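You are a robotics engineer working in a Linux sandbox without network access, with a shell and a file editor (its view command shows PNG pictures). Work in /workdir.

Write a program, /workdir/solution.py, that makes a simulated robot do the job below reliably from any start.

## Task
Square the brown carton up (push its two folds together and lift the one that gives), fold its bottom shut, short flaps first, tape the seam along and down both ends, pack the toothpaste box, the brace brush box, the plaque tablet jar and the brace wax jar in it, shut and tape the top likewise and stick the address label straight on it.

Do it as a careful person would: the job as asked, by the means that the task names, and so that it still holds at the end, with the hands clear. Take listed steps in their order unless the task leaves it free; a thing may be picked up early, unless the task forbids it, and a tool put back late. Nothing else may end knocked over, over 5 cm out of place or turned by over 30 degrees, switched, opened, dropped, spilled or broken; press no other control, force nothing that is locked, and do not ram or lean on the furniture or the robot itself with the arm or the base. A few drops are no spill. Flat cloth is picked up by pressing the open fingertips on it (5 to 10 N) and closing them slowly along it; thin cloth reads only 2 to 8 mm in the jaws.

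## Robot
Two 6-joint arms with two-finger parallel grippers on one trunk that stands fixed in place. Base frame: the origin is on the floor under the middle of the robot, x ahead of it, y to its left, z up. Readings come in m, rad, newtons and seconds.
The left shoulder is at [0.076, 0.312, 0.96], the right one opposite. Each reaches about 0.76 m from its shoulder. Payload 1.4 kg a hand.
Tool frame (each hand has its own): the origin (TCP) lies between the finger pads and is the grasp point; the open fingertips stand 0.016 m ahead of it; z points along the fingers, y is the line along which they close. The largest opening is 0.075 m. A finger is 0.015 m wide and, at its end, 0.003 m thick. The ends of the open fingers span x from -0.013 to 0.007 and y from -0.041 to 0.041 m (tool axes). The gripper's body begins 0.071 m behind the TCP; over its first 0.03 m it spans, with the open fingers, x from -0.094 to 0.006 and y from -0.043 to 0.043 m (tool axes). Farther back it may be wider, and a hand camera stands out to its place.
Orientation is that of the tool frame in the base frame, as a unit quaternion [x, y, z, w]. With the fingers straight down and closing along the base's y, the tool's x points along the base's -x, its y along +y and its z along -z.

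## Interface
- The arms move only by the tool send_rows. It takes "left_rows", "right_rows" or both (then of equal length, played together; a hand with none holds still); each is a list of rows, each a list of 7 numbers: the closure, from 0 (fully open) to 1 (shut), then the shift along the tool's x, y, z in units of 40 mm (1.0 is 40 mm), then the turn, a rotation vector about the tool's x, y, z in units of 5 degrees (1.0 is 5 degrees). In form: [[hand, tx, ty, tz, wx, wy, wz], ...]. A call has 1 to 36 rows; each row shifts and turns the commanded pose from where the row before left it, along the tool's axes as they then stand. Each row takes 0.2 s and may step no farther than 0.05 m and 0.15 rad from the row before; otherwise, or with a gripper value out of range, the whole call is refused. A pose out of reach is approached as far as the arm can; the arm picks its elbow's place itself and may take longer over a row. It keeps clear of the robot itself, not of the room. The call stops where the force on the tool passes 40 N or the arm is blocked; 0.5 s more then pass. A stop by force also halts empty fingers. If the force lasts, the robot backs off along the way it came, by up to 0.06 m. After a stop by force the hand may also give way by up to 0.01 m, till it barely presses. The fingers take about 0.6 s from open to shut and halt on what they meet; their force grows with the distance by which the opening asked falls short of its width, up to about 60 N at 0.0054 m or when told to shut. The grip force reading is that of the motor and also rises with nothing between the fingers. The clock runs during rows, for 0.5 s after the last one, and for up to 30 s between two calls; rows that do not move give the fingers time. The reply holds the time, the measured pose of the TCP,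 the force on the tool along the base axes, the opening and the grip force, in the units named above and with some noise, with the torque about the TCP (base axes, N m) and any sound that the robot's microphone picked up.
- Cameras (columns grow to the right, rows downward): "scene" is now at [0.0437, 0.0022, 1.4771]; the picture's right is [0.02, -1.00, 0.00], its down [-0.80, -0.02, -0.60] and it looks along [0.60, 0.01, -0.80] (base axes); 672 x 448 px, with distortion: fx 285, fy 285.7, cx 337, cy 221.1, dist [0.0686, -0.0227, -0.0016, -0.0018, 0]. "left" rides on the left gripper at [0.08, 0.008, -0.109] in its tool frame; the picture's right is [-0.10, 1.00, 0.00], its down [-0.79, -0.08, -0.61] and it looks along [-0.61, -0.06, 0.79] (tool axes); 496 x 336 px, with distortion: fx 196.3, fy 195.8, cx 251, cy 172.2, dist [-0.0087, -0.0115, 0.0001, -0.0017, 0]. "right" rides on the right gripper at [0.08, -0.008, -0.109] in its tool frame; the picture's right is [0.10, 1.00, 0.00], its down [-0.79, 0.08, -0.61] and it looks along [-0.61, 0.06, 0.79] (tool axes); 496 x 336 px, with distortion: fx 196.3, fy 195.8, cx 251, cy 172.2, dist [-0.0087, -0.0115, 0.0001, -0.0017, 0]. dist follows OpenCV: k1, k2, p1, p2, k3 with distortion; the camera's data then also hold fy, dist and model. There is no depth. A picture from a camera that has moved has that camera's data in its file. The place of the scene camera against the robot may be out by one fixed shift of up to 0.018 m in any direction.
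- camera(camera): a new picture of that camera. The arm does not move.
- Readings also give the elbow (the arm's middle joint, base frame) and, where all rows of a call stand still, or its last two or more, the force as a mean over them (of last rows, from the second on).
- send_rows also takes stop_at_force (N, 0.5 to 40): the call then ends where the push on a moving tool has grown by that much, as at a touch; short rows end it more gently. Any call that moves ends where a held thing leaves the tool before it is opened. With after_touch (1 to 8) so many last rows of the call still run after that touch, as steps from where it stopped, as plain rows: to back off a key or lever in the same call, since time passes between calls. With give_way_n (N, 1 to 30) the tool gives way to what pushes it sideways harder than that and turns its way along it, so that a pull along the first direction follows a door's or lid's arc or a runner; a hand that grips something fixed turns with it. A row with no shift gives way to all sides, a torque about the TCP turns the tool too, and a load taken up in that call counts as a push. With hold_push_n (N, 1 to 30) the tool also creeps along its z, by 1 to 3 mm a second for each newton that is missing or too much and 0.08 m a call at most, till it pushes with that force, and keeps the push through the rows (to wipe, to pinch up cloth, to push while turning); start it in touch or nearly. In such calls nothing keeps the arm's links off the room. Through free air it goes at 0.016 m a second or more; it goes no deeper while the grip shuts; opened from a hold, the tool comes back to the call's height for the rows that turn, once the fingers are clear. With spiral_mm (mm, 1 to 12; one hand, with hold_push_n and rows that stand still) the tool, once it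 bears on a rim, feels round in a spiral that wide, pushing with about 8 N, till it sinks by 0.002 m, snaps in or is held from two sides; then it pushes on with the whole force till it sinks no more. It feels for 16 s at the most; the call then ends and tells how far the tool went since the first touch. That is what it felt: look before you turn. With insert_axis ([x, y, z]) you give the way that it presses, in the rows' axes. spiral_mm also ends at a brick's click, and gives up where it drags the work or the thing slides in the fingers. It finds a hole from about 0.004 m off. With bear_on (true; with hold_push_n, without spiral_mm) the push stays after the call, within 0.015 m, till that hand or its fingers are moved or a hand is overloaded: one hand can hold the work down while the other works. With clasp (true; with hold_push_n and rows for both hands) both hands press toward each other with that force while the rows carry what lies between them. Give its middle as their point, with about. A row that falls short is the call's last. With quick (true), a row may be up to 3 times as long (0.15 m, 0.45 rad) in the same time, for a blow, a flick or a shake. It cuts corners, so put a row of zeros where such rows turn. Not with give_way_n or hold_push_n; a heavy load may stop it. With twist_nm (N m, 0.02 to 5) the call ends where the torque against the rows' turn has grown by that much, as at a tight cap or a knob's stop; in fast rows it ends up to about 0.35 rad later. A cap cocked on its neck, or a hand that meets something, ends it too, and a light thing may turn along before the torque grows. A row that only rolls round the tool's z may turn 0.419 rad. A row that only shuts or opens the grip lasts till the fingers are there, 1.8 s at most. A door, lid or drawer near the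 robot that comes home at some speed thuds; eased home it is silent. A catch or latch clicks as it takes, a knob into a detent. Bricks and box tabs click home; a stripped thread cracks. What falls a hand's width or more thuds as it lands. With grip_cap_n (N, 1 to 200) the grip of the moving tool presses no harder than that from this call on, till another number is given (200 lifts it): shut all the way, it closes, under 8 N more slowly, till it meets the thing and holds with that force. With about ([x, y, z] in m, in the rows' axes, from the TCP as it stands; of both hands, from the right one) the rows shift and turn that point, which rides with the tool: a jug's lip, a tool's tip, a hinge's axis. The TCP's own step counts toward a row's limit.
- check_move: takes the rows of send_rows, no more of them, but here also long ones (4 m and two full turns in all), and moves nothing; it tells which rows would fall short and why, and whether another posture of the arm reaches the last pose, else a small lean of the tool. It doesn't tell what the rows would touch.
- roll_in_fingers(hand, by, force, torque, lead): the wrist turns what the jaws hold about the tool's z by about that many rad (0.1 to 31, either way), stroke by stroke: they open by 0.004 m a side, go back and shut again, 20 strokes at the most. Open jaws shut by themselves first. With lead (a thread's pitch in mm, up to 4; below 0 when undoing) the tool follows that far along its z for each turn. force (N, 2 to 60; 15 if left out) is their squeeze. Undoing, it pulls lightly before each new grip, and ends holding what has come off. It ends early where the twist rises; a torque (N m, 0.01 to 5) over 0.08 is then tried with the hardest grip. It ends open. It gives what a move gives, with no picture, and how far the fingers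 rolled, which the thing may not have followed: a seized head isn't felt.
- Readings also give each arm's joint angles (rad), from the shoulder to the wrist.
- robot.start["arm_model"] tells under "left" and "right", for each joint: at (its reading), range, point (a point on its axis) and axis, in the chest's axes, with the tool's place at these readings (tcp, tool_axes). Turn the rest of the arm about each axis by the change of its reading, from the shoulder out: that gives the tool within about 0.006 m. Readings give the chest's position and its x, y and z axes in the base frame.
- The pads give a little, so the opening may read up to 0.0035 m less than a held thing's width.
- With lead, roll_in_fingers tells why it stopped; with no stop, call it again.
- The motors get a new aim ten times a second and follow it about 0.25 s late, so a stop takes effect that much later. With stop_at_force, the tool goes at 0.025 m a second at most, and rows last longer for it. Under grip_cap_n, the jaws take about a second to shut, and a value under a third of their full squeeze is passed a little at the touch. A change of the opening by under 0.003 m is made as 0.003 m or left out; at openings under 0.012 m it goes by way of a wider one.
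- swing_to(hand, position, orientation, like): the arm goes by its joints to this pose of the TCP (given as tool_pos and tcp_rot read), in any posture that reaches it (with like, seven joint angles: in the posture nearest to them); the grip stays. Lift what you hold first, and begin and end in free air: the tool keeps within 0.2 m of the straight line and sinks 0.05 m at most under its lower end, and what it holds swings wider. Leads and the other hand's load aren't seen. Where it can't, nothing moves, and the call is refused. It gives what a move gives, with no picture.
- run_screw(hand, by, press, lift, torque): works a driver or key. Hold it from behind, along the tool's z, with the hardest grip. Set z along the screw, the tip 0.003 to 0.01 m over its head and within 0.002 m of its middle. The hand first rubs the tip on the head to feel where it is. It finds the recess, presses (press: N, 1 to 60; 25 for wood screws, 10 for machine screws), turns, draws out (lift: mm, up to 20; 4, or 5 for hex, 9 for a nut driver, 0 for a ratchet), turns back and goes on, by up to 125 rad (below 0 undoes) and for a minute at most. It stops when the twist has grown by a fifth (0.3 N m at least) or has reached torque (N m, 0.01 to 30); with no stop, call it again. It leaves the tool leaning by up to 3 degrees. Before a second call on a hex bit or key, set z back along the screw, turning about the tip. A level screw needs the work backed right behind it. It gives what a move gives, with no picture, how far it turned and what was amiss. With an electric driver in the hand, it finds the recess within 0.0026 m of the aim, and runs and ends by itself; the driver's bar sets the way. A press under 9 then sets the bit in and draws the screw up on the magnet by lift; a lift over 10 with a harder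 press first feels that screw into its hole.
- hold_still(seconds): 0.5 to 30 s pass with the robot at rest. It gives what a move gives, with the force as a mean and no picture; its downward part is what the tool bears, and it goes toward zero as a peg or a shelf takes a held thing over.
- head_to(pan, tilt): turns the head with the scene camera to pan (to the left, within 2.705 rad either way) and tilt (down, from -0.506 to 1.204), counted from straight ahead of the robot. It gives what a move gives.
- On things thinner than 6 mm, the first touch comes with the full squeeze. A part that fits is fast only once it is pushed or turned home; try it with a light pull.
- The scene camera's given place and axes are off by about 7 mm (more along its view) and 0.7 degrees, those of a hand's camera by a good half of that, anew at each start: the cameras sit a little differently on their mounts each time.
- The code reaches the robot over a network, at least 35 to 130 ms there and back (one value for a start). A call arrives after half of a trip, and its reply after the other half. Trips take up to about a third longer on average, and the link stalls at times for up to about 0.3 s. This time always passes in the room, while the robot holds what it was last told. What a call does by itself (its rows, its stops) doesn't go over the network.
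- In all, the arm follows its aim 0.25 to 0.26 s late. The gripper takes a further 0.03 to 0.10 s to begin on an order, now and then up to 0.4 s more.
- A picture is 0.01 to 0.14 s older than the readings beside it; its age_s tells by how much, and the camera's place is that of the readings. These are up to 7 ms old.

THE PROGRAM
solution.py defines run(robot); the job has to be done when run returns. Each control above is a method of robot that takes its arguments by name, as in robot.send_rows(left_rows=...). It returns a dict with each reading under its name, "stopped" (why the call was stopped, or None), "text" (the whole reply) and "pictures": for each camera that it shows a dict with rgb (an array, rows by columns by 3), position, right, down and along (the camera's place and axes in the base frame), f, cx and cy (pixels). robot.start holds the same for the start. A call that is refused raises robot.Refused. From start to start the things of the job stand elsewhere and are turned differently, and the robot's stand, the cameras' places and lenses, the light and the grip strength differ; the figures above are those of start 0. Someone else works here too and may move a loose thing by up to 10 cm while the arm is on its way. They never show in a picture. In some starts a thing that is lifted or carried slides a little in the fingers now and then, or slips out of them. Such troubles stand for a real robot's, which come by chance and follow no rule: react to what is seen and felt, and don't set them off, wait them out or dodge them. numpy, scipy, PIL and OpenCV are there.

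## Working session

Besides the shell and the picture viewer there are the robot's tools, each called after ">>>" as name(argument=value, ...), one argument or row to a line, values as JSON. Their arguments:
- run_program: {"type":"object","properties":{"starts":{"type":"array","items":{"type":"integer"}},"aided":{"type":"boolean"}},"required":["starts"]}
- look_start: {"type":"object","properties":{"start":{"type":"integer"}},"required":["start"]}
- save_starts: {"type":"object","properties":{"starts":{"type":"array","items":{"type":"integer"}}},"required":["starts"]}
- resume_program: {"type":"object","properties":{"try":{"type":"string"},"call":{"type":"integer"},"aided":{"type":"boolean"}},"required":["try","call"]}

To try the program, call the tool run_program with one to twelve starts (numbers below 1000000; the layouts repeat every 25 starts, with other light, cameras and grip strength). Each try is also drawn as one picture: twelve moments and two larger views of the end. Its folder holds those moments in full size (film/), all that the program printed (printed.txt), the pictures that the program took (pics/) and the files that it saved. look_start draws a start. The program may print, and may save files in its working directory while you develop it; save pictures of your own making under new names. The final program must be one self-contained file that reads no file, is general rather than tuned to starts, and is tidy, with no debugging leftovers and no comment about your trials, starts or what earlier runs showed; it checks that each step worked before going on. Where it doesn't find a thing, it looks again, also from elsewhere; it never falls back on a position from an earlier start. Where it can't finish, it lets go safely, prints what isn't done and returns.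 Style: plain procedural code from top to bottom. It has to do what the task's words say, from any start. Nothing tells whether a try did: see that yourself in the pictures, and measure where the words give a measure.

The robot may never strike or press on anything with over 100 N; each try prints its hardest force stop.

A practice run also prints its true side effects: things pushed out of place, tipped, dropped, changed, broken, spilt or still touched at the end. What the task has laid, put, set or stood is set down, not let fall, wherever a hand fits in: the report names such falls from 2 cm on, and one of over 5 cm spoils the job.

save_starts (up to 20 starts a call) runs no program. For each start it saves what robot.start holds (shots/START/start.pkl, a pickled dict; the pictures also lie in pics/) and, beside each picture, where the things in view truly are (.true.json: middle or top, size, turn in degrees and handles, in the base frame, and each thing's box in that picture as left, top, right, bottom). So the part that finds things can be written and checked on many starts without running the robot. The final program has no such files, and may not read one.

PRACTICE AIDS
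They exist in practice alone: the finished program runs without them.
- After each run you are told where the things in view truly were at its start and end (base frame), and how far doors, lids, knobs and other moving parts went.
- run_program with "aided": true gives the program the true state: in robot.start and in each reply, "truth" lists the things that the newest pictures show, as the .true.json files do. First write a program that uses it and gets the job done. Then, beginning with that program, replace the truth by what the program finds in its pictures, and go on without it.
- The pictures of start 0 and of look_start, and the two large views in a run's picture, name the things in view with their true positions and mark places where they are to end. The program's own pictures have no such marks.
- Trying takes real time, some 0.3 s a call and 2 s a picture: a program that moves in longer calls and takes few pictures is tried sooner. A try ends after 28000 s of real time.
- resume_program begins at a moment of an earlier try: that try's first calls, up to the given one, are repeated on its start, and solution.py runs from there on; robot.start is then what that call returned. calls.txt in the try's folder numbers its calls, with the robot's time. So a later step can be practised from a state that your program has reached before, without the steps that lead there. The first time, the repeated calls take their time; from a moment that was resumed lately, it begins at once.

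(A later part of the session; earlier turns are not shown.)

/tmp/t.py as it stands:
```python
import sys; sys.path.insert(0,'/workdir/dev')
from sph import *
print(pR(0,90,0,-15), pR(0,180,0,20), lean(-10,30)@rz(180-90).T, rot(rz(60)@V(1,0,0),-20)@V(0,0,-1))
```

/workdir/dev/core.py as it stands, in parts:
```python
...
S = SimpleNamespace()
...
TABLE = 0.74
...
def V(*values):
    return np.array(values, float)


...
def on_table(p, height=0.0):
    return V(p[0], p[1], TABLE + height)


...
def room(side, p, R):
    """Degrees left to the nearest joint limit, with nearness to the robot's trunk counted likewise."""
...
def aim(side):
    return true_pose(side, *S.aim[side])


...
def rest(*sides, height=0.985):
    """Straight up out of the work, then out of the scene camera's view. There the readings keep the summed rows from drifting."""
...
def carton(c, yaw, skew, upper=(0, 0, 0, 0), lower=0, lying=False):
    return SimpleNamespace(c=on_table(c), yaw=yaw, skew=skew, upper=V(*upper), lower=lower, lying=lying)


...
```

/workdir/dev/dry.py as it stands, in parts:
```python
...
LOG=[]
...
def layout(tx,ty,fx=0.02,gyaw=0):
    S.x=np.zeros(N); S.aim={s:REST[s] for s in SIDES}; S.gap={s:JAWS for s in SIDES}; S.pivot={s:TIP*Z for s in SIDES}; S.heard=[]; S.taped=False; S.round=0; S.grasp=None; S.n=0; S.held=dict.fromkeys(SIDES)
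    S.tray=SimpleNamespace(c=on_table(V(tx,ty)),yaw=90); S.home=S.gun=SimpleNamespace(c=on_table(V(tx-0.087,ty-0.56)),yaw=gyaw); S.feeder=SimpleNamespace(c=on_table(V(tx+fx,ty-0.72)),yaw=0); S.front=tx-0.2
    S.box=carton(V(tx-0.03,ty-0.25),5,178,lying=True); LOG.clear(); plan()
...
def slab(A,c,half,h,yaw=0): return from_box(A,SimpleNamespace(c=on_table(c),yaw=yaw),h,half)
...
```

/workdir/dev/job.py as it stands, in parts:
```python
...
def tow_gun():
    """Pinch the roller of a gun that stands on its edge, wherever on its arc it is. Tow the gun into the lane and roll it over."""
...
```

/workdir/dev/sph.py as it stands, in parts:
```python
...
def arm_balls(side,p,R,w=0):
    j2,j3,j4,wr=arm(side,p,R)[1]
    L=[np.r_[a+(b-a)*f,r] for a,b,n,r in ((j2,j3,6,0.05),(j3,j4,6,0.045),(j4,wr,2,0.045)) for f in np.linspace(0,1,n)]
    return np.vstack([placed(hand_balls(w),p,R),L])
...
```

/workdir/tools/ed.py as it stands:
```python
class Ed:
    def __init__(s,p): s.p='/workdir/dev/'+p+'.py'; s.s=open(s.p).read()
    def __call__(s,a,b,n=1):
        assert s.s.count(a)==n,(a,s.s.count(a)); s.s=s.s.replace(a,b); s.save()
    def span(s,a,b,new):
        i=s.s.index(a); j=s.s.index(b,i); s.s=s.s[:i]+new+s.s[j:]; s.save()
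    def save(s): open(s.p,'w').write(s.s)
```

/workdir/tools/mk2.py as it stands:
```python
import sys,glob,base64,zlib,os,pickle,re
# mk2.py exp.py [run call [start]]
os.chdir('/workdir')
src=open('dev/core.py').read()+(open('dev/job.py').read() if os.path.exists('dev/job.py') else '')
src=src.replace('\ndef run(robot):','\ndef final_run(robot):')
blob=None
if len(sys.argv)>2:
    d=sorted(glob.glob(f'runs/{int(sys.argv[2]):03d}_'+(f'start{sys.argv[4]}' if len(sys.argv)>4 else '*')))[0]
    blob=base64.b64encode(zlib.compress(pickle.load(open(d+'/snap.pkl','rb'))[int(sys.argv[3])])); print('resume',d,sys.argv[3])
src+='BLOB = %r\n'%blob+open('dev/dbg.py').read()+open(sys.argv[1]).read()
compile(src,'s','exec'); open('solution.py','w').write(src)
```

```bash
cd /workdir && sed -n 980,1460p dev/job.py
```

```text
        go(right=[rolling(u, 0.02, 0), rolling(u, 0.008, 0), rolling(u, 0.01, 0, 0, push)], step=0.004); tr("land", *where())
        if held_gun()[0][2] > on_top(0, 0)[2] - 0.003:
            break
        go(right=[rolling(-END - 0.003, 0.006, -5), rolling(-END + 0.006, 0.025, -3)], step=0.005)
    go(right=rolling(-0.015, 0.01, 0, 0.5, push), step=0.006); tr("mid", *where())
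    if rips() > before + 1:
        return True
    go(right=[rolling(-0.015, 0.03, 0), rolling(-END - 0.015, 0.03, -5), rolling(-END - 0.015, -TAIL[0], -8)], step=0.012)


def tape_seam(push):
    """Roll on from the middle while the gun pitches forward. Tells whether the tape came along."""
    seat_gun()
    before = rips()
    go(right=[rolling(-0.015, 0.01, 0, 0, push), rolling(0.03, 0.01, 15, 0, push), rolling(0.08, 0.01, 45, 0, push)], step=0.006, turn=3); tr("late", *where())
    if rips() > before + 3:
        return True
    go(right=[rolling(0.08, 0.03, 45), rolling(-0.015, 0.03, 0)], step=0.012)
    go(right=rolling(-0.015, 0.01, 0), step=0.004)


def tape_second_end(push):
    """Roll to the edge, hop over it and roll down the left end. Tells whether the tape came along."""
    seat_gun()
    go(right=rolling(0.098, 0.01, 52, 0.3, push), step=0.004); tr("end", *where())
    top, before = (held_gun()[0] - on_top(0, 0))[2] - 0.012, rips()
    go(right=[rolling(0.1, top + 0.014, 52), rolling(END + 0.006, top + 0.008, 52), rolling(END + 0.006, top - 0.009, 52)], step=0.004); tr("edge", *where())
    seat_gun()
    go(right=[rolling(END, top - 0.009, 52, -1), rolling(END, top - 0.011, 52, 2 - push), rolling(END, top - 0.014, 52, -push, 0.5),
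              rolling(END, -TAIL[1], 52, -push, 0.5)], step=0.004); tr("down", *where())
    if rips() > before:
        return True
    go(right=[rolling(END + 0.012, -TAIL[1], 52), rolling(END + 0.012, 0.03, 52), rolling(0.075, 0.03, 52)], step=0.012)
    go(right=[rolling(0.075, 0.01, 52), rolling(0.075, 0.01, 52, 0, push)], step=0.004)


def cut_tape():
    """Pitch the gun back till its blade cuts the tape, and take both hands off."""
    for pitch in (42, 32, 22):
        before = len(S.heard)
        go(right=rolling(END + 0.0004 * (45 - pitch), 0.002 - TAIL[1], pitch, -3), step=0.004, turn=2); tr("cut", pitch, *where())
        if S.heard[before:][-1:] == ["snap"]:
            break
    go(right=[rolling(END + 0.012, 0.002 - TAIL[1], pitch), rolling(END + 0.025, 0.002 - TAIL[1], 40)], step=0.01); tr("off", *where())
    go(left=[steady(0.003, 6), steady(0.008), steady(0.06, v=0.09)], step=0.008)
    rest("left")
    go(right=[rolling(END + 0.03, 0.05, 30), rolling(0, 0.05, 10), *aside()], step=0.03)
    seat_gun()


def tail(side, R):
    """Look from a hand at its end of the carton. Tells whether the middle is more orange than the bare card beside it."""
    def warmth(*across):
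        colours = sample(view, np.array([on_top(v, end, -depth) for v in across for depth in np.linspace(0.012, 0.03, 7)]))
        return colours[:, 0] - colours[:, 2]

    end = -MIRROR[side] * (LENGTH / 2 + BOARD)
    swing(**{side: facing(on_top(0, end, -0.02), R, 0.26)}, wait=1)
    view = look(side)
    rest(side)
    glance(side, view)
    view = develop(side, view.picture); say("  tail", side, np.round(np.percentile(warmth(-0.008, 0, 0.008), [0, 20, 50]) - np.median(warmth(-0.05, -0.04, 0.04, 0.05)), 2))
    return np.percentile(warmth(-0.008, 0, 0.008), 20) > np.median(warmth(-0.05, -0.04, 0.04, 0.05)) + 0.07


def check_tape():
    """Look at the seam from the head and at each end from a hand. Tells whether there is tape on all three."""
    find_carton(variant(upper=np.full(4, 90.0)), reach=0.04, flaps=1)
    seam = np.array([on_top(v, u) for v in (-0.008, 0.008) for u in np.linspace(-0.09, 0.09, 19)])
    return coloured(S.view, "orange", seam).mean() > 0.9 and tail("left", along_seam(25)) and tail("right", lean(80, 45, -30))


def tape():
    """One strip up the right end, along the seam and down the left end, while the left hand holds the carton."""
    park_gun()
    turn_carton()
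    take_gun("reversed")
    lift_gun()
    roller = S.pivot["right"]
    require(seat_gun() and size(S.pivot["right"] - roller) < 0.012, "the tape gun has slid in the fingers")
    shut_long_flaps()
    S.heard, S.taped = [], True
    require(any(tape_first_end(push) for push in (7, 8.5, 10)), "the tape does not stick")
    go(left=[straddle(0.004, 8), straddle(0.008), straddle(0.05)], step=0.008)
    go(left=[at("left", on_top(0.08, 0.1, 0.06), along_seam(45), gap=0), steady(0.05, v=0.12)])
    require(any(tape_seam(push) for push in (7, 8.5)), "the tape does not stick")
    go(left=[steady(0.03), steady(0.01)], step=0.015)
    go(left=[steady(0), steady(0, 19)], step=0.005); tr("hold", mm(relative(S.box, tips("left") - on_top(0, 0) + S.box.c)))
    down = any(tape_second_end(push) for push in (7, 8.5))
    try:
        cut_tape()
        lay_gun(S.parking)
    except Trouble:
        let_go(); say("MISHAP after the strip")
    require(check_tape() and down, "the tape does not hold")


# ---------------------------------------------------------------- turning the carton over

def bring_round(c, yaw):
    """Turn and slide the shut carton by two corners of its top."""
    for _ in range(4):
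        box = S.box
        if size(box.c - c) < 0.015 and abs(box.yaw - yaw) < 5:
            return
        height = on_top(0, 0)[2] - TABLE
        drag(box, c, yaw, {"left": (0.045, 0.075, height), "right": (-0.045, -0.075, height)}, {"left": lean(-45, 30), "right": lean(40, 30)}, 3)
        find_carton(box, reach=0.06, turn=30, flaps=1)
    raise Trouble("the carton does not slide round")


def tumble():
    """Clasp the upturned carton by its ends, off its middle, so that it swings onto its far side when lifted."""
    if S.box.lower:
        return
    bring_round(S.bench.c, 0)
    box = S.box
    G, offset, start, end = rz(box.yaw), 0.042, 0.116, 0.1135

    def clasp(*stages):
        return {side: [at(side, within(box, v, -s * (LENGTH / 2 + BOARD + clear), height),
                          G @ rot(Y, roll) @ lean(72 * s, 83, 90 * s), s * force * G[:, 1], 0)
                       for v, height, clear, force, roll in stages] for side, s in MIRROR.items()}

    swing(**clasp((-offset, 0.2, 0.05, 0, 0)))
    go(**clasp((-offset, start + 0.03, 0.03, 0, 0), (-offset, start, 0.02, 0, 0)), step=0.02)
    go(**clasp((-offset, start, -0.003, 0, 0), (-offset, start, 0, 7, 0)), step=0.004); tr("clasp", *[mm(relative(box, tips(s))) for s in SIDES])
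    for ahead, height, roll in ((0.015, start + 0.025, 0), (0.025, 0.175, 10), (0.015, 0.185, 25), (0, 0.18, 30), (0, 0.14, 20), (0, end, 10)):
        go(**clasp((ahead - offset, height, 0, 7, roll)), step=0.006, turn=3); tr("tumble", *[mm(relative(box, tips(s))) for s in SIDES])
    go(**clasp((-offset, end, 0, 0, 10), (-offset, end, 0.025, 0, 10)), step=0.006)
    go(**clasp((-offset, 0.2, 0.06, 0, 0)))
    fallen = carton(within(box, 0.01 - offset, 0, 0), box.yaw, 180 - box.skew, lower=90, lying=True)
    box = find_carton(fallen, box, reach=0.08, skew=1)
    require(box.lying, "the carton did not swing over")


# ---------------------------------------------------------------- packing

def article(name, colour, sides, off_middle, dip, place, hand):
    """A thing to pack: how far off its middle it is gripped and how its free end dips, where the fingertips let go and how they point."""
    return SimpleNamespace(name=name, colour=colour, sides=V(*sides), off_middle=off_middle, dip=dip, place=place, hand=hand)


# The boxes lie across the carton and the jars stand near its middle, where the short flaps swing clear of them.
ITEMS = (article("toothpaste box", "blue", (0.125, 0.036, 0.03), 0.038, 8, (-0.035, -0.016, 0.040), (0, 0)),
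         article("brace brush box", "green", (0.09, 0.045, 0.022), 0.032, 22, (-0.037, -0.062, 0.046), (0, 16)),
         article("plaque tablet jar", "purple", (0.038, 0.038, 0.04), 0, 0, (0.013, 0.033, 0.042), (-90, 0)),
         article("brace wax jar", "orange", (0.042, 0.042, 0.032), 0, 0, (-0.038, 0.036, 0.038), (0, 0)))
SQUARE = np.array([(-0.5, -0.5), (0.5, -0.5), (0.5, 0.5), (-0.5, 0.5)])
DISC = np.array([(cos(a) / 2, sin(a) / 2) for a in range(0, 360, 20)])


def postures(item):
    """How an item may rest: its sides, its outline, the outline of its top's coloured part, and its yaw."""
    length, width, height = item.sides
    if item.off_middle:
        return ([(item.sides, SQUARE, SQUARE * (1, 0.58) + (0, 0.21), yaw) for yaw in range(0, 360, 3)]
                + [(V(length, height, width), SQUARE, SQUARE, yaw) for yaw in range(0, 180, 3)])
    return [(item.sides, DISC, DISC, None)] + [(V(height, width, width), SQUARE, SQUARE, yaw) for yaw in range(0, 180, 10)]


def match_item(view, item, middle, sides, foot, top, yaw):
    """Colour on the item's top counts for a place, colour around its silhouette against it, print on its white strip for it."""
    half, height, G = int(sides[0] / 2 / CELL) + 14, 0.004 + sides[2], rz(yaw or 0)
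    mask, origin = colour_map(view, item.colour, height, middle, half * CELL + 0.025)
    rim, face = (points * sides[:2] @ G[:2, :2].T for points in (foot, top))
    silhouette = np.r_[rim, rim + (view.p[:2] - middle - rim) * sides[2] / (view.p[2] - TABLE)]
    template = np.full((2 * half + 1,) * 2, -1, np.float32)
    for points, value in ((silhouette, 0), (rim, -1), (face, 1)):
        cv2.fillConvexPoly(template, cv2.convexHull(np.rint(16 * (points / CELL + half)).astype(np.int32)), value, shift=4)
    _, score, _, cell = cv2.minMaxLoc(cv2.matchTemplate(morphed(mask, cv2.MORPH_CLOSE, 0.006).astype(np.float32), template, cv2.TM_CCORR))
    c = on_table(origin + (V(*cell) + half) * CELL)
    score = score / (template > 0).sum() - 0.1 * (sides is not item.sides)
    if top is not foot:
        strip = c + height * Z + np.linspace(V(-0.45, -0.29, 0), V(0.45, -0.29, 0), 60) * sides @ G.T
        score += min(sample(view, strip).mean(1).std(), 0.2) - 0.1
    return SimpleNamespace(c=c, yaw=yaw, sides=sides, score=score)


def see_item(view, item, near, reach):
    """The item, if it is to be seen outside the carton near this place."""
    mask, origin = colour_map(view, item.colour, item.sides[2], near, reach + item.sides[0])
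    mask = morphed(morphed(mask, cv2.MORPH_CLOSE, 0.006), cv2.MORPH_OPEN, 0.007)
    stats, middles = cv2.connectedComponentsWithStats(morphed(mask, cv2.MORPH_CLOSE, 0.022))[2:]
    found = []
    for area, middle in zip(stats[1:, 4] * CELL ** 2 / item.sides[:2].prod(), middles[1:] * CELL + origin):
        point = on_table(middle, 0.03)
        free = outside(point, S.box) > 0.012 and not hidden(view.p, point[None], carton_quads(S.box))[0]
        if free and 0.25 < area < 3.5 and size(middle - near[:2]) < reach and middle[0] < S.tray.c[0] + 0.22:
            found += [match_item(view, item, middle, *posture) for posture in postures(item)]
    return max((match for match in found if match.score > 0.45), key=lambda match: match.score, default=None)


def eased(side, point, R, axis=None):
    """R, tilted away from the robot about an axis as little as lets the wrist reach the point."""
    if axis is None:
        axis = rz(heading(point - V(0.06, -0.3 * MIRROR[side], 0))) @ Y
    return max((rot(axis, -tilt) @ R for tilt in range(0, 46, 3)), key=lambda Q: min(room(side, point - TIP * Q[:, 2], Q), 6))


BITE, OVER = 0.0105, 0.215


def approach(item, lying, before=None):
    """The azimuth of the hand that takes an item with most room to the carton and in the wrist, near to one chosen before."""
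    def merit(azimuth):
        ends = lying.c + np.array([V(-0.12, 0, 0), V(0.1, 0, 0), V(0, 0.05, 0), V(0, -0.05, 0)]) @ rz(azimuth).T
        R = lean(azimuth, 0)
        wrist = room("left", lying.c + 0.04 * Z, eased("left", lying.c + 0.1 * Z, R) if item.off_middle else R)
        turn = 0.00005 * abs(wrap(azimuth + 90 * bool(item.off_middle))) if before is None else 0.0002 * abs(wrap(azimuth - before))
        return min(outside(ends, S.box).min(), 0.02) + 0.002 * min(wrist, 6 if item.off_middle else 10) - turn

    return max(range(-90, 91, 30) if lying.yaw is None else (lying.yaw, lying.yaw + 180), key=merit)


def locate(item):
    """Look for the item outside the carton: in the scene picture or else from over the tray, then from right above it."""
    rest()
    near, azimuth = see_item(look("scene"), item, S.tray.c - 0.05 * Y, 0.3), None
    if not near:
        swing(left=facing(S.tray.c - 0.08 * X, lean(-20, 15), 0.36), wait=1)
        near = see_item(look("left"), item, S.tray.c - 0.05 * Y, 0.3)
    for _ in range(4):
        if near:
            azimuth = approach(item, near, azimuth)
            swing(left=facing(near.c + near.sides[2] * Z, eased("left", near.c + 0.1 * Z, lean(azimuth, 0)), 0.21), wait=1)
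            before, near = near, see_item(look("left"), item, near.c, 0.15)
            if near and size(near.c - before.c) < 0.03:
                near.azimuth = approach(item, near, azimuth)
                return near


def pick(item, lying):
    """Take the item by its upper edge, a box near one end, and lift it above the flaps."""; say("  item", mm(lying.c), lying.yaw, round(lying.score, 2), mm(lying.sides))
    azimuth, (_, width, height) = lying.azimuth, lying.sides
    lying.bite = BITE if item.off_middle or lying.yaw is None else width / 2 + 0.004
    point = lying.c - (item.off_middle + 0.0015) * rz(azimuth)[:, 0] + (0.004 + height - lying.bite) * Z

    def over(lift):
        return at("left", point + lift * Z, eased("left", point + lift * Z, lean(azimuth, item.dip)))

    swing(left=(*over(0.05)[:2], min(width + 0.028, JAWS)))
    go(left=[over(0.025), over(0)], step=0.01); tr("at", mm(tips("left") - point))
    grip("left", 0, cap=15, wait=8, thing="item")
    S.way_back = [over(TABLE + OVER - point[2]), over(0.03), over(0)]
    require(abs(opening("left") - width + 0.002) < 0.006, f"the {item.name} was missed"); tr("held", mm(opening("left")))
    go(left=over(0.02), step=0.008)
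    go(left=[over(lift) for lift in np.linspace(0.06, TABLE + OVER - point[2], 4)], step=0.02)


def overhang(view, item, lying):
    """How much farther than intended the held box reaches out from the fingertips toward the camera."""
    reach, bottom = np.arange(0.05, 0, -0.001), lying.sides[2] - lying.bite
    points = np.stack(np.broadcast_arrays(reach[:, None], np.linspace(-0.01, 0.01, 7), bottom), -1)
    seen = coloured(view, item.colour, tips("left") + points @ (pose("left")[1] @ rot(Y, item.dip)).T)
    return reach[(seen.mean(1) > 0.3).argmax()] - (item.sides[0] / 2 - item.off_middle - 0.0015)


def put_in(item, lying):
    """Carry the held item over the flaps, lower it as deep as the hand goes and let it go."""
    def way(height, shift=0.0):
        point, (azimuth, roll) = within(S.box, item.place[0] + shift, item.place[1], height), item.hand
        return at("left", point, eased("left", point, lean(S.box.yaw + azimuth, 0) @ rot(X, roll * min(1, (OVER - height) / 0.06))))

    halfway = between(aim("left"), way(OVER), 0.5, TIP * Z)
    go(left=[(halfway[0] + 0.005 * Z, halfway[1]), way(OVER)], step=0.025, turn=5, wait=1)
    view = look("left")
    require(glance("left", view), "the carton has moved")
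    shift = np.clip(overhang(view, item, lying), -0.015, 0.008) if item.off_middle else 0; say("  shift", mm(shift))
    heights = np.linspace(OVER, item.place[2], 7)
    go(left=[way(height, shift) for height in heights], step=0.01, turn=4); tr("low", mm(relative(S.box, tips("left"))), mm(opening("left")))
    require(opening("left") > lying.sides[1] - 0.008, f"the {item.name} has slipped out")
    grip("left", opening("left") + 0.012)
    go(left=[way(height, shift) for height in heights[::-1]], step=0.02)


def packed(item):
    """Look down into the carton for the item's colour."""
    point = within(S.box, -0.01, 0.035, OVER + 0.015)
    swing(left=at("left", point, eased("left", point, lean(S.box.yaw - 90, 0)), gap=JAWS), wait=2)
    floor = np.array([within(S.box, v, u, 0.035) for v in np.arange(-0.066, 0.067, 0.003) for u in np.arange(-0.096, 0.097, 0.003)])
    area = coloured(look("left"), item.colour, floor).sum() * 0.003 ** 2; say("  area", round(area / item.sides[:2].prod(), 2))
    return area > 0.2 * item.sides[:2].prod()


def pack(item):
    lying = locate(item)
    if lying:
        pick(item, lying)
        put_in(item, lying)
    require(packed(item), f"the {item.name} is not in the carton")


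# ---------------------------------------------------------------- the label

LABEL, PINCH = V(0.102, 0.066), 0.036


def see_label(view, height, near, reach, yaw=0, colour="white"):
    """The place and yaw at which the label's outline has most of the paper's colour inside it and least around it."""
    mask, origin = colour_map(view, colour, height, near, reach + 48 * CELL)
    mask = cv2.GaussianBlur(morphed(mask, cv2.MORPH_CLOSE, 0.008).astype(np.float32), (0, 0), 1.2)
    grid, found = np.stack(np.meshgrid(*[np.arange(-48, 49) * CELL] * 2), -1), []
    for turn in np.arange(yaw - 40, yaw + 40, 1.0):
        beyond = (abs(grid @ rz(turn)[:2, :2]) - LABEL / 2).max(-1)
        inside = np.clip(0.5 - beyond / CELL, 0, 1)
        around = (1 - inside) * (beyond < 0.008)
        _, score, _, cell = cv2.minMaxLoc(cv2.matchTemplate(mask, (inside / inside.sum() - around / around.sum()).astype(np.float32), cv2.TM_CCORR))
        found.append(SimpleNamespace(c=on_table(origin + (V(*cell) + 48) * CELL), yaw=turn, score=score))
    return max((label for label in found if label.score > 0.42), key=lambda label: label.score, default=None)


def pinch_at(point, yaw, pitch, gap=None, offset=np.zeros(3), twist=0):
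    """Jaws across the label's end, which points along yaw and down by pitch, and sits in them with an offset and twist."""
    A = rz(yaw) @ rot(Y, pitch) @ rz(-twist)
    return at("right", point - A @ offset, A @ lean(-35, 90, 90), gap=gap)


def take_label():
    """Raise the end of the label that stands out of the feeder on the lower finger, pinch it there and lift it off."""
    near = S.feeder.c - 0.03 * X
    for _ in range(4):
        swing(right=facing(near + 0.075 * Z, lean(-20, 10), 0.2), wait=1)
        label = see_label(look("right"), 0.075, near, 0.14)
        if not label:
            rest()
            near = (see_label(look("scene"), 0.075, S.feeder.c, 0.2) or SimpleNamespace(c=near)).c
        elif size(label.c - near) > 0.03:
            near = label.c
        else:
            break
    require(label, "the label is not to be seen on its feeder"); say("  label", mm(label.c), round(label.yaw, 1))

    def end(x, y, z, pitch, gap=None):
        return pinch_at(label.c + rz(label.yaw) @ V(x - PINCH, y, 0.075 + z), label.yaw, pitch, gap)

    swing(right=end(-0.03, 0.01, 0.05, 48, 0.05), wait=1)
    label = see_label(look("right"), 0.075, label.c, 0.015, label.yaw); say("  closer", label and (mm(label.c), label.yaw, round(label.score, 2)))
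    require(label, "the label has moved")
    go(right=[end(-0.015, 0.005, 0.008, 48), end(0.002, 0, -0.002, 48)], step=0.01); tr("under", mm(tips("right") - label.c))
    go(right=[end(0.006, 0, 0.002, 48, 0.041), end(0.01, 0, 0.006, 48, 0.032)], step=0.003, wait=2); tr("touch", mm(tips("right") - label.c), mm(TRUTH.get("address label", {}).get("centre", 0)))
    go(right=[end(0.009, 0, 0.014, 48, 0.025), end(0.008, 0, 0.022, 48, 0.015)], step=0.004)
    grip("right", 0, cap=20, thing="label"); tr("pinched", opening("right"), mm(tips("right") - label.c), mm(TRUTH.get("address label", {}).get("centre", 0)))
    go(right=[end(-0.005, 0, 0.045, 55), end(-0.02, 0, 0.12, 55)], step=0.006)


def seen_from(view, point, A):
    """The view in a frame in which the plane through a point with the axes A is the table top, and the point its origin."""
    return SimpleNamespace(**{**vars(view), "p": (view.p - point) @ A + TABLE * Z, "R": A.T @ view.R})


def stick_label():
    """Land the label's free end on the near flap and lower the rest. The left hand pins it while the right one pulls off."""
    def arc(angle, pitch, lift=-0.003, beyond=0.0, ahead=0.0):
        point = on_top(-0.03, ahead + LABEL[0] / 2 - (length + beyond) * cos(angle), (length + beyond) * sin(angle) + lift)
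        return pinch_at(point, S.box.yaw + 90, pitch, offset=offset, twist=twist)

    def dab(u, height=0.0, down=0.0):
        return at("left", on_top(-0.03, u, height), along_seam(40), -down * Z, 0.03)

    if not S.held["right"]:
        take_label()
    length, offset, twist = LABEL[0] / 2 + PINCH, np.zeros(3), 0
    swing(left=facing(on_top(0, 0.05), along_seam(20), 0.28), wait=1)
    require(glance("left"), "the carton has moved")
    go(left=facing(on_top(-0.03, 0.09, 0.07), along_seam(20), 0.25))
    swing(right=arc(65, 62, 0.025, ahead=0.06), wait=3)
    A = rz(S.box.yaw + 90) @ rot(Y, 66)
    label = see_label(seen_from(look("left"), tips("right") + PINCH * A[:, 0], A), 0, np.zeros(3), 0.03, colour="pale")
    if not label:
        rest()
        S.held["right"] = None if see_label(look("scene"), 0.075, S.feeder.c, 0.1) else "label"
    require(label, "the label is not in the fingers"); say("  in hand", mm(label.c), round(label.yaw, 1))
    length, offset, twist = length + label.c[0], (label.c[1] - (PINCH + label.c[0]) * sin(label.yaw)) * Y, label.yaw
    go(right=arc(65, 62, 0.02), step=0.012)
    go(right=[arc(65, 62, 0.012), arc(62, 60), arc(50, 55), arc(35, 50), arc(20, 45), arc(10, 42)], step=0.005); tr("laid", *lab())
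    swing(left=dab(0.03, 0.05))
    go(left=[dab(0.012, 0.015), dab(0.008, -0.001), dab(0.008, 0, 11)], step=0.005); tr("pinned", *lab())
    grip("right", 0.015)
    go(right=arc(6, 42, 0, 0.038), step=0.005); tr("pulled", *lab())
    go(right=arc(25, 50, 0, 0.06), step=0.01)
    rest("right")
    go(left=[dab(0.008, 0, 4), dab(0.008, 0.012)], step=0.006)
    for u in (-0.04, -0.014, 0.038):
        go(left=[dab(u, 0.012), dab(u, -0.001), dab(u, 0, 5), dab(u, 0.012)], step=0.006)
    rest()


def check_label():
    swing(left=facing(on_top(0, 0.04), along_seam(15), 0.27), wait=1)
    view = look("left")
    glance("left", view)
    label = see_label(view, on_top(0, 0)[2] - TABLE, on_top(-0.03, 0), 0.05, S.box.yaw + 90, "pale"); say("  on top", label and (mm(relative(S.box, label.c)), round(label.yaw - S.box.yaw - 90, 1)))
    require(label and abs(label.yaw - S.box.yaw - 90) < 8, "the label does not lie straight on the carton")
    rest()


# ---------------------------------------------------------------- the job

def let_go():
    """Draw the hands out of the work. The gun and an item go back to where they were taken; the label stays in the fingers."""
    for side in SIDES:
        (p, R), thing = pose(side), S.held[side]
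        with suppress(Trouble):
            if thing == "gun" and opening(side) > 0.015:
                go(right=(p + 0.08 * Z, R), step=0.02)
                if held_gun()[1][2, 2] < 0.8:
                    go(right=aside(), step=0.03)
                lay_gun(S.gun)
            elif thing == "item" and opening(side) > 0.015:
                go(left=[(V(p[0], p[1], max(p[2], TABLE + OVER + TIP)), R)] * (p[2] > TABLE + 0.1 or outside(p, S.box) == 0) + S.way_back[:-1], step=0.025)
                go(left=S.way_back[-1], step=0.008)
        with suppress(Trouble):
            S.pivot[side] = TIP * Z
            if S.held[side] not in (None, "label"):
                grip(side, min(opening(side) + 0.025, JAWS))
            p, R = pose(side)
            if size(p - REST[side][0]) > 0.03:
                go(**{side: [(p, R), (p + 0.05 * (Z if R[2, 2] < -0.6 else -R[:, 2]), R)]}, step=0.012)
        with suppress(Trouble):
            rest(side, height=1.05)


def attempt(step, *states, flaps=()):
    """Do a step. After a mishap, find the carton again and start over. It may have got into other states, or had flaps bent."""
    for tries_left in (3, 2, 1, 0):
        try:
            return step()
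        except Trouble as trouble:
            pass; say("MISHAP", trouble, frames(trouble)); tr("then")
            if not tries_left:
                raise
        let_go()
        with suppress(Trouble):
            if find_carton(S.box, *[variant(**state) for state in states], turn=40).skew < 165:
                recheck(S.box, *flaps, flaps=8, skew=4); mark("again")


def shut_and_tape():
    attempt(fold_short_flaps, {"upper": V(0, 88, 0, 88)}, flaps=(LEFT, RIGHT)); mark("short")
    attempt(turn_carton, {"yaw": 35}, {"yaw": S.bench.yaw}); mark("turn")
    attempt(fold_near_flap, flaps=(NEAR,)); mark("near")
    attempt(fold_far_flap, flaps=(FAR,)); mark("far")
    attempt(tape, {"upper": V(50, 90, 50, 90)}, {"upper": V(90, 90, 90, 90)}); mark("tape")


def run(robot):
    begin(robot)
    undone = ["squaring the carton up", "shutting and taping its bottom", "packing it", "shutting and taping its top", "labelling it"]
    try:
        rest()
        S.robot.head_to(pan=0.0, tilt=1.05)
        attempt(calibrate)
        attempt(survey)
        plan(); mark("cal")
        attempt(square_up, *[{"skew": skew} for skew in (178, 150, 125, 100)]); mark("square")
        undone.pop(0)
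        attempt(stand_up, {"lying": False, "c": S.stand, "yaw": 10}); mark("stand")
        shut_and_tape()
        undone.pop(0)
        attempt(park_gun)
        attempt(tumble, *[{"lying": lying, "lower": 90, "upper": np.zeros(4)} for lying in (True, False)]); S.round = 1; mark("tumble")
        attempt(stand_up, {"lying": False, "c": S.stand, "yaw": 10}); mark("stand")
        for item in ITEMS:
            attempt(lambda: pack(item)); mark(item.name)
        undone.pop(0)
        attempt(lambda: recheck(S.box)); mark("filled")
        shut_and_tape()
        undone.pop(0)
        try:
            attempt(put_gun_back); mark("gun")
        except Trouble as trouble:
            let_go()
            print(f"The tape gun is not put back, because {trouble}."); say("GAVE UP the gun", trouble)
        attempt(stick_label); tr("label", *lab())
        attempt(check_label)
        print("The carton is packed, taped and labelled.")
    except Trouble as trouble:
        let_go()
        print(f"Stopped because {trouble}. Not done: {', '.join(undone)}."); say("GAVE UP", trouble)
```

```bash
cd /workdir && cat dev/drop.py && cat tmp/t.py && cat tmp/dl2.sh && cat tmp/q.sh && python3 tmp/t.py
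```

```text
def dropping(move, share):
    """run a move, but open the jaws part way"""
    global play
    real = play
    def play(paths, **o):
        path = short_steps(paths)["right"]; k = int(share * (len(path) - 1))
        real({"right": path[:k] + [(p, R, 0.04) for p, R, _ in (path[k:] + path[-1:] * 3)[:3]]})
    try: move()
    finally: play = real
    S.held["right"] = None; S.pivot["right"] = TIP * Z
    S.robot.hold_still(seconds=2); S.robot.camera(camera="scene")
def drop_test(kind, share):
    take_gun("reversed"); lift_gun()
    out = lambda: swing(right=aside()[1])
    if kind == "out": dropping(out, share)
    else:
        out()
        near = lambda: go(right=[rolling(-0.16, -TAIL[0], 0, v=-0.04), rolling(-END - 0.02, -TAIL[0], -8)], step=0.03)
        if kind == "near": dropping(near, share)
        elif kind == "back": dropping(lambda: swing(right=aloft(S.parking)), share)
        else:
            go(right=[aside()[0], rolling(0, 0.08, 10)], step=0.03)
            dropping(lambda: go(right=aside(), step=0.03), share)
    let_go(); look("scene"); say("DROPPED", kind, share, *gn()[3:], flaps())
    attempt(park_gun); look("scene"); say("PARKED", *gn()[3:], flaps())
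    with suppress(Trouble): recheck(S.box)
def drops(*cases):
    S.reply = S.robot.start; S.parking.side = 1
    park_gun()
    for case in cases:
        for _ in range(3):
            try: drop_test(*case); break
            except Trouble as t: say("NATURAL", t, frames(t)); let_go(); attempt(park_gun)
def edge_test(share):
    take_gun("reversed"); lift_gun(); shut_long_flaps()
    dropping(lambda: go(right=[rolling(-END - 0.006, -0.011, -8), rolling(-END - 0.006, 0.006, -5), rolling(-END + 0.006, 0.02, -3)], step=0.005), share)
    let_go(); look("scene"); say("DROPPED", share, *gn()[3:], flaps())
    with suppress(Trouble): find_carton(S.box, turn=40); recheck(S.box, flaps=8, skew=4); mark("again")
    attempt(park_gun); look("scene"); say("PARKED", *gn()[3:], flaps())
    with suppress(Trouble): recheck(S.box)
    attempt(turn_carton); mark("back")
def shove(dx, dy, yaw):
    bench = S.bench; S.bench = carton(bench.c + V(dx, dy, 0), yaw, 90); attempt(turn_carton); mark("shoved")
    S.bench = bench; attempt(turn_carton); mark("back")
def edges(*shares):
    for share in shares:
        for _ in range(3):
            try: edge_test(share); break
            except Trouble as t: say("NATURAL", t, frames(t)); let_go(); attempt(park_gun)
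exec(open('/workdir/dev/dry.py').read())
def tow():
    S.box=carton(S.bench.c,54,90,upper=(50,90,50,90))
    for c,yaw,p in (((.888,-.312),153,-21),((.728,-.384),135,-21),((.64,-.48),87,-21),((.726,-.27),-153,-21)):
        S.gun=SimpleNamespace(c=on_table(c),yaw=yaw,side=0,pitch=p); S.round+=1; rest(); tow_gun()
for t in ((0.41,0.22),(0.47,0.27),(0.53,0.33)): both(*t,tow)
grep -v "sight\|scene \[\|ways\|seat\|then\|lean\|straddle \| low " runs/$1_*/log.txt | sed 's/np.float64//g; s/ \(BBF\|FBF\|LBF\|LW\|RBF\)=[0-9]*//g; s/\[ */[/g; s/  */ /g; s/\[(.*)\]//; s/array//' | cut -c1-150 | awk '{k=$0; sub(/^\[[0-9]*\]/,"",k); if(!(k in s)) print; s[k]=1}' | head -${2:-80}
for d in runs/$1_start*; do echo "== $d $(grep -h '  tail\|  seam' $d/log.txt | sed 's/.*\] *//; s/tail //; s/True/T/; s/eft\|ight//' | tr '\n' ' ')"; grep -h "MISHAP\|!!\|GAVE\|FAILED" $d/log.txt | grep -v "heard: rip\|heard: snap\|row [45] (left hand): the held" | cut -c1-170 | head -${2:-10}; done
## 0.41 0.22: 1tow_gun: r-card=-23 ; 3tow_gun: r-card=-28
## 0.47 0.27: 4tow_gun: r-feeder=-5 r-table=-33
## 0.53 0.33: 4tow_gun: rJ6lean=-8 r-feeder=-20
```

```bash
cd /workdir && cat dev/dry.py | head -80
```

```text
"""dry run: perfect robot, no vision; logs joint room and clearances per function"""
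exec(open('/workdir/dev/o.py').read()); exec(open('/workdir/dev/balls.py').read())
import inspect as _i, collections
LOG=[]
def frames():
    f=sys._getframe(1)
    while f: yield SimpleNamespace(function=f.f_code.co_name); f=f.f_back
say=tr=mark=lambda *a,**k:None
where=lab=lambda:()
def require(c,w): pass
def look(n): return SimpleNamespace(picture=None)
def glance(*a): return True
def find_carton(*g,**k): rest(); S.box=S.guess=g[0]; return S.box
def see_gun(v,near,r): return SimpleNamespace(c=S.gun.c,yaw=S.gun.yaw,side=getattr(S.gun,"side",1))
def seat_gun(): return True
def develop(*a): pass
gn=lambda:()
def see_item(v,item,near,r):
    o={'blue':(0.098,0),'green':(0.015,0),'purple':(-0.08,0.04),'orange':(-0.08,-0.038)}[item.colour]
    return SimpleNamespace(c=S.tray.c+V(*o,0),yaw=270 if item.off_middle else None,sides=item.sides,score=1)
def overhang(*a): return 0
def coloured(*a): return np.ones(9999)
def patch(v,colour,h,sides,near,*a,**k): return SimpleNamespace(c=on_table(near),yaw=k.get('yaw',0))
def seen_from(*a): return None
def read_pose(side): return S.aim[side]
def opening(side): return S.gap[side] or 0.02
def play(paths,**o):
    names=[f.function for f in frames() if f.function not in ('play','travel','go','swing','grip','<module>','whole','both','slide','drag','<dictcomp>','attempt','<lambda>')]
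    for k in range(max(map(len,paths.values()))):
        dev={}
        for side,path in paths.items():
            q,Q,g=path[min(k,len(path)-1)]; p,R=WANT.get(q.tobytes(),(q,Q)); a,A=S.aim[side]; S.aim[side]=(q,Q); S.gap[side]=g; dev[side]=(size(q-p+(Q-R)@S.pivot[side]),size(turn_of(R.T@Q)),size(q-a),size(turn_of(A.T@Q)))
        LOG.append(SimpleNamespace(f='<'.join(names[:2]),moving=list(paths),dev=dev,aim=dict(S.aim),gap=dict(S.gap),box=copy.deepcopy(S.box),gun=S.gun,grasp=getattr(S,'grasp',None),round=S.round,call=S.n))
    S.n+=1
_loaded=loaded; LOADS=[True]
def loaded(side,p,R,*l): return _loaded(side,p,R,*l) if LOADS[0] else (p,R)
def layout(tx,ty,fx=0.02,gyaw=0):
    S.x=np.zeros(N); S.aim={s:REST[s] for s in SIDES}; S.gap={s:JAWS for s in SIDES}; S.pivot={s:TIP*Z for s in SIDES}; S.heard=[]; S.taped=False; S.round=0; S.grasp=None; S.n=0; S.held=dict.fromkeys(SIDES)
    S.tray=SimpleNamespace(c=on_table(V(tx,ty)),yaw=90); S.home=S.gun=SimpleNamespace(c=on_table(V(tx-0.087,ty-0.56)),yaw=gyaw); S.feeder=SimpleNamespace(c=on_table(V(tx+fx,ty-0.72)),yaw=0); S.front=tx-0.2
    S.box=carton(V(tx-0.03,ty-0.25),5,178,lying=True); LOG.clear(); plan()
def limit(side,p,R):
    q=joints(side,p,R); m=np.minimum(q-LIMITS[:,0],LIMITS[:,1]-q); r=room(side,p,R)
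    return r,(f'J{m.argmin()+1}' if r>=m.min()-1e-6 else 'trunk')
def slab(A,c,half,h,yaw=0): return from_box(A,SimpleNamespace(c=on_table(c),yaw=yaw),h,half)
def gun_balls(e):
    if e.grasp is None: return placed(GUNB,*lying(e.gun))
    p,R=e.aim['right']; G=R@e.grasp[1].T; return placed(GUNB,p+G@(ROLLER-e.grasp[0]),G)
def report(tag,rmin=4,cmin=0.004,only=None):
    W=collections.OrderedDict(); t=S.tray.c
    card=np.array([(t[0]+0.20+0.6*z+0.02,y,TABLE+z-0.01,0.02) for z in np.arange(0,0.3,0.03) for y in t[1]-0.25+np.arange(-0.2,0.21,0.03)])
    for e in LOG:
        if only and not any(o in e.f for o in only): continue
        B=LOADS[0] or {s:arm_balls(s,*e.aim[s],e.gap[s]) for s in SIDES}; g=gun_balls(e); w=W.setdefault((e.round,e.f),{})
        def note(k,v,lim,sc=1000):
            if v<lim and v*sc<w.get(k,(1e9,))[0]: w[k]=(v*sc,e.call)
        for s in e.moving:
            r,j=limit(s,*e.aim[s]); d=e.dev[s]; note(f'{s[0]}{j}',r,0,1); note(f'{s[0]}{j}mm',-d[0],-0.002); note(f'{s[0]}{j}lean',-d[1],-2,1); note(f'{s[0]}STEP',-d[2],-0.049); note(f'{s[0]}TURN',-d[3],-8.5,1)
            if LOADS[0]: continue
            A=B[s]
            note(f'{s[0]}-shirts',slab(A,t+V(-0.015,0.23,0),(0.1,0.085),0.063),cmin)
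            if 'label' not in e.f: note(f'{s[0]}-feeder',slab(A,S.feeder.c,(0.06,0.06),0.076),cmin)
            note(f'{s[0]}-card',apart(A,card),cmin)
            if e.round==0 or 'stand' in e.f: note(f'{s[0]}-items',min(slab(A,t+V(*o,0),h,z) for o,h,z in (((0.098,0),(0.018,0.0625),0.034),((0.015,0),(0.0225,0.045),0.026),((-0.08,0.04),(0.018,0.018),0.044),((-0.08,-0.038),(0.019,0.019),0.036))),cmin)
            if not(s=='right' and (e.grasp or 'gun' in e.f)): note(f'{s[0]}-gun',apart(A,g),cmin)
            note(f'{s[0]}-table',(A[12:,2]-A[12:,3]).min()-TABLE,0)
        if LOADS[0]:
            if len(e.moving)==2 or 'tape' in e.f or 'label' in e.f: note('AIMS',apart(*[arm_balls(s,*e.aim[s],e.gap[s]) for s in SIDES]),0.02)
            continue
        note('arms',apart(B['left'],B['right']),cmin)
        if e.grasp:
            note('gun-larm',apart(B['left'],g),cmin); note('gun-feeder',slab(g,S.feeder.c,(0.06,0.06),0.076),cmin); note('gun-card',apart(g,card),cmin); note('gun-pole',apart(g,POLE),cmin)
            if 'tape_' not in e.f or 'gun' in e.f or g[-5,2]>TABLE+0.1 and size((g[-5,:3]-e.box.c)[:2])>0.17: note('gun-box',from_box(g,e.box,(0.106 if e.box.lower else 0.176)+0.04*('first' in e.f)) if not e.box.lying else 1,cmin)
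    return W
def both(tx,ty,job=None,rmin=4,cmin=0.004,**k):
    W={}
    for on in (True,False):
        LOADS[0]=on; layout(tx,ty,**k); (job or whole)()
        for key,w in report('',rmin,cmin).items():
            for a,v in w.items(): W.setdefault(key,{})[a]=min(v,W.get(key,{}).get(a,v))
    print(f'## {tx} {ty}:',' ; '.join(f"{r}{f.split('<')[0]}: "+' '.join(f'{k}={v[0]:.0f}' for k,v in w.items()) for (r,f),w in W.items() if w))
```

```bash
cd /workdir && cat > tmp/t2.py <<'E'
exec(open('/workdir/dev/dry.py').read())
LOADS[0]=False
for t in ((0.47,0.27),(0.53,0.33)):
  for c,yaw in (((.726,-.27),-153),((.728,-.384),135),((.70,-.2),-100),((.75,-.3),180)):
    layout(*t)
    S.box=carton(S.bench.c,54,90,upper=(50,90,50,90))
    S.gun=SimpleNamespace(c=on_table(c),yaw=yaw,side=0,pitch=-21); rest(); 
    say=lambda *a:print(*a)
    tow_gun()
    calls={}
    for e in LOG:
        A=arm_balls('right',*e.aim['right'],e.gap['right'])
        d=calls.setdefault(e.call,[9,9,999])
        d[0]=min(d[0],(A[12:,2]-A[12:,3]).min()-TABLE); d[1]=min(d[1],slab(A,S.feeder.c,(0.06,0.06),0.076)); d[2]=min(d[2],room('right',*e.aim['right']))
    print(t,yaw,[(k,round(v[0]*1000),round(v[1]*1000),round(v[2])) for k,v in calls.items()])
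E
python3 tmp/t2.py
```

```text
  lean [ 0.43 -0.75 -0.5 ] 1.9
  tow [ 617 -326  740] [ 0.43 -0.75 -0.5 ] 1.0
(0.47, 0.27) -153 [(0, 158, 102, 3), (1, -33, -5, 2), (2, -33, 11, 2), (3, -29, 17, 5), (4, 39, 59, 34), (5, 47, 66, 25)]
park [ 325 -385  740] 58
  lean [ 0.43 -0.25 -0.87] 9.6
  tow [ 641 -297  740] [ 0.43 -0.25 -0.87] 1.0
(0.47, 0.27) 135 [(0, 170, 148, 9), (1, 65, 123, 24), (2, 65, 123, 55), (3, 39, 39, 34), (4, 39, 59, 34), (5, 47, 66, 25)]
park [ 325 -385  740] 58
  lean [ 0.47 -0.81 -0.34] 3.2
  tow [ 679 -321  740] [ 0.47 -0.81 -0.34] -1.0
(0.47, 0.27) -100 [(0, 170, 128, 11), (1, 12, 10, 18), (2, 12, 10, 31), (3, 15, 17, 27), (4, 39, 66, 36), (5, 47, 73, 28)]
park [ 325 -385  740] 58
  lean [ 0.57  0.   -0.82] 9.6
  tow [ 628 -300  740] [ 0.57  0.   -0.82] 1.0
(0.47, 0.27) 180 [(0, 170, 118, 11), (1, 58, 27, 33), (2, 58, 27, 34), (3, 39, 30, 34), (4, 39, 59, 34), (5, 47, 66, 25)]
park [ 370 -355  740] 57
  lean [ 0.5   0.29 -0.82] -8.9
  tow [ 617 -326  740] [ 0.5   0.29 -0.82] 1.0
(0.53, 0.33) -153 [(0, 170, 115, 2), (1, 58, -20, 2), (2, 58, -20, 2), (3, 39, -20, 5), (4, 39, 45, 51), (5, 47, 54, 41)]
park [ 370 -355  740] 57
  lean [ 0.43 -0.25 -0.87] 9.6
  tow [ 641 -297  740] [ 0.43 -0.25 -0.87] 1.0
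(0.53, 0.33) 135 [(0, 170, 136, 9), (1, 65, 78, 24), (2, 65, 78, 55), (3, 39, 26, 42), (4, 39, 45, 51), (5, 47, 54, 41)]
park [ 370 -355  740] 57
  lean [ 0.7   0.7  -0.17] -4.2
  tow [ 679 -321  740] [ 0.7   0.7  -0.17] -1.0
(0.53, 0.33) -100 [(0, 170, 107, 13), (1, -7, -10, 3), (2, -7, -10, 3), (3, -4, -33, 19), (4, 39, 42, 53), (5, 47, 49, 44)]
park [ 370 -355  740] 57
  lean [ 0.45 -0.45 -0.77] 9.2
  tow [ 628 -300  740] [ 0.45 -0.45 -0.77] 1.0
(0.53, 0.33) 180 [(0, 170, 116, 10), (1, 24, 28, 45), (2, 24, 28, 47), (3, 29, 26, 42), (4, 39, 45, 51), (5, 47, 54, 41)]
```

```bash
cd /workdir && python3 - <<'E'
import sys; sys.path.insert(0,'tools')
from ed import Ed
e=Ed('job')
e('''"""How far a hand at this pose keeps from the carton and the label feeder, and its camera from the table."""''','''"""How far a hand at this pose keeps from the carton and the label feeder, and its body and camera from the table."""''')
e('''- V(0.025, 0.055, 0.025)), points[2, 2] - TABLE - 0.015)''','''- V(0.025, 0.055, 0.025)), *(points[1:, 2] - TABLE - V(0.055, 0.015)))''')
E
python3 tmp/t2.py | grep -v "^park\|tow"; (cat dev/drop.py; printf 'def main():\n    S.home.side = 1\n    drops(("near",0.6),("near",0.75),("near",0.7))\n') > dev/eg.py; python3 tools/mk2.py dev/eg.py 110 204 21
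```

```text
  lean [ 0.38 -0.66 -0.64] 1.6
(0.47, 0.27) -153 [(0, 170, 118, 12), (1, 2, -7, 44), (2, 2, 9, 45), (3, 8, 13, 27), (4, 39, 66, 36), (5, 47, 73, 28)]
  lean [ 0.43 -0.25 -0.87] 9.6
(0.47, 0.27) 135 [(0, 170, 148, 9), (1, 65, 123, 24), (2, 65, 123, 55), (3, 39, 39, 34), (4, 39, 59, 34), (5, 47, 66, 25)]
  lean [ 0.47 -0.81 -0.34] 3.2
(0.47, 0.27) -100 [(0, 170, 128, 11), (1, 12, 10, 18), (2, 12, 10, 31), (3, 15, 17, 27), (4, 39, 66, 36), (5, 47, 73, 28)]
  lean [ 0.57  0.   -0.82] 9.6
(0.47, 0.27) 180 [(0, 170, 118, 11), (1, 58, 27, 33), (2, 58, 27, 34), (3, 39, 30, 34), (4, 39, 59, 34), (5, 47, 66, 25)]
  lean [ 0.5   0.29 -0.82] -8.9
(0.53, 0.33) -153 [(0, 170, 115, 2), (1, 58, -20, 2), (2, 58, -20, 2), (3, 39, -20, 5), (4, 39, 45, 51), (5, 47, 54, 41)]
  lean [ 0.43 -0.25 -0.87] 9.6
(0.53, 0.33) 135 [(0, 170, 136, 9), (1, 65, 78, 24), (2, 65, 78, 55), (3, 39, 26, 42), (4, 39, 45, 51), (5, 47, 54, 41)]
  lean [ 0.7   0.7  -0.17] -4.2
(0.53, 0.33) -100 [(0, 170, 107, 13), (1, -7, -10, 3), (2, -7, -10, 3), (3, -4, -33, 19), (4, 39, 42, 53), (5, 47, 49, 44)]
  lean [ 0.45 -0.45 -0.77] 9.2
(0.53, 0.33) 180 [(0, 170, 116, 10), (1, 24, 28, 45), (2, 24, 28, 47), (3, 29, 26, 42), (4, 39, 45, 51), (5, 47, 54, 41)]
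resume runs/110_start21 204
```

>>> resume_program(
  try="110_start21",
  call=204,
)

```text
start 21: the program ran to its end; ended at 1770 s after 532 calls; force stops 0; side effects: none; picture: runs/129_start21/film.png
truly, at the start (base frame, m): brown carton middle [0.479, -0.009, 0.742], turned -76.0 degrees; toothpaste box middle [0.607, 0.251, 0.759], turned -89.0 degrees; brown carton inside top [0.436, -0.02, 0.813], turned -76.0 degrees; brace brush box middle [0.524, 0.25, 0.755], turned -89.0 degrees; plaque tablet jar middle [0.428, 0.288, 0.764], turned -89.0 degrees; brace wax jar middle [0.43, 0.21, 0.76], turned -89.0 degrees; address label middle [0.476, -0.485, 0.815], turned -92.0 degrees; folded teal t-shirt middle [0.494, 0.482, 0.792], turned -90.0 degrees; folded teal t-shirt middle [0.495, 0.483, 0.771], turned -89.0 degrees; brown carton back bottom flap middle [0.43, -0.166, 0.751], turned to 0.0 degrees (shut 90.0, open 0.0); folded teal t-shirt middle [0.499, 0.476, 0.75], turned -91.0 degrees; brown carton front bottom flap middle [0.395, -0.031, 0.742], turned to 0.0 degrees (shut 90.0, open 0.0); brown carton left bottom flap middle [0.392, -0.001, 0.748], turned to 0.0 degrees (shut 90.0, open 0.0); brown carton back wall middle [0.513, -0.145, 0.751], turned to 178.0 degrees (shut 90.0, open 0.0); brown carton left wall middle [0.471, 0.02, 0.748], turned to 2.0 degrees (shut 90.0, open 0.0); brown carton back top flap middle [0.597, -0.124, 0.751], turned to 0.0 degrees (shut 90.0, open 0.0)
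truly, at the end (base frame, m): brown carton middle [0.371, -0.008, 0.861], turned -47.0 degrees; toothpaste box middle [0.607, 0.251, 0.759], turned -89.0 degrees; brown carton inside top [0.423, 0.042, 0.906], turned -47.0 degrees; brace brush box middle [0.524, 0.25, 0.755], turned -89.0 degrees; plaque tablet jar middle [0.428, 0.288, 0.764], turned -89.0 degrees; brace wax jar middle [0.43, 0.21, 0.76], turned -89.0 degrees; address label middle [0.476, -0.485, 0.815], turned -92.0 degrees; brown carton right wall middle [0.495, -0.035, 0.861], turned to 87.2 degrees (shut 90.0, open 0.0); brown carton right bottom flap middle [0.472, -0.008, 0.907], turned to 91.4 degrees (shut 90.0, open 0.0); red tape gun middle [0.605, -0.391, 0.767], turned 91.0 degrees; brown carton front bottom flap middle [0.392, 0.012, 0.934], turned to 52.9 degrees (shut 90.0, open 0.0); brown carton right top flap middle [0.495, -0.034, 0.779], turned to 1.3 degrees (shut 90.0, open 0.0); folded teal t-shirt middle [0.494, 0.482, 0.792], turned -90.0 degrees; brown carton back bottom flap middle [0.46, 0.068, 0.936], turned to 48.6 degrees (shut 90.0, open 0.0); label feeder middle [0.508, -0.487, 0.777], turned -92.0 degrees; folded teal t-shirt middle [0.495, 0.483, 0.771], turned -89.0 degrees
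truly, parts that move: brown carton back bottom flap turns from 90 (shut) to 0 (open) degrees: 0 at the start, 0 to 48.8 on the way, 48.6 at the end; brown carton front bottom flap turns from 90 (shut) to 0 (open) degrees: 0 at the start, 0 to 53.2 on the way, 52.9 at the end; brown carton left bottom flap turns from 90 (shut) to 0 (open) degrees: 0 at the start, 0 to 91.3 on the way, 91.3 at the end; brown carton back wall turns from 90 (shut) to 0 (open) degrees: 178 at the start, 92.8 to 178 on the way, 92.8 at the end; brown carton left wall turns from 90 (shut) to 0 (open) degrees: 2 at the start, 2 to 87.2 on the way, 87.2 at the end; brown carton back top flap turns from 90 (shut) to 0 (open) degrees: 0 at the start, 0 to 1 on the way, 1 at the end; brown carton front top flap turns from 90 (shut) to 0 (open) degrees: -1 at the start, -1 to -0.7 on the way, -0.7 at the end; brown carton right wall turns from 90 (shut) to 0 (open) degrees: 87.2 at the start, 87.2 to 87.2 on the way, 87.2 at the end
[736] FAILED Trouble('the tape gun is not to be seen') ['main:2153', 'drops:2134', 'attempt:1962', 'park_gun:1060', 'find_gun:849', 'require:30']
```

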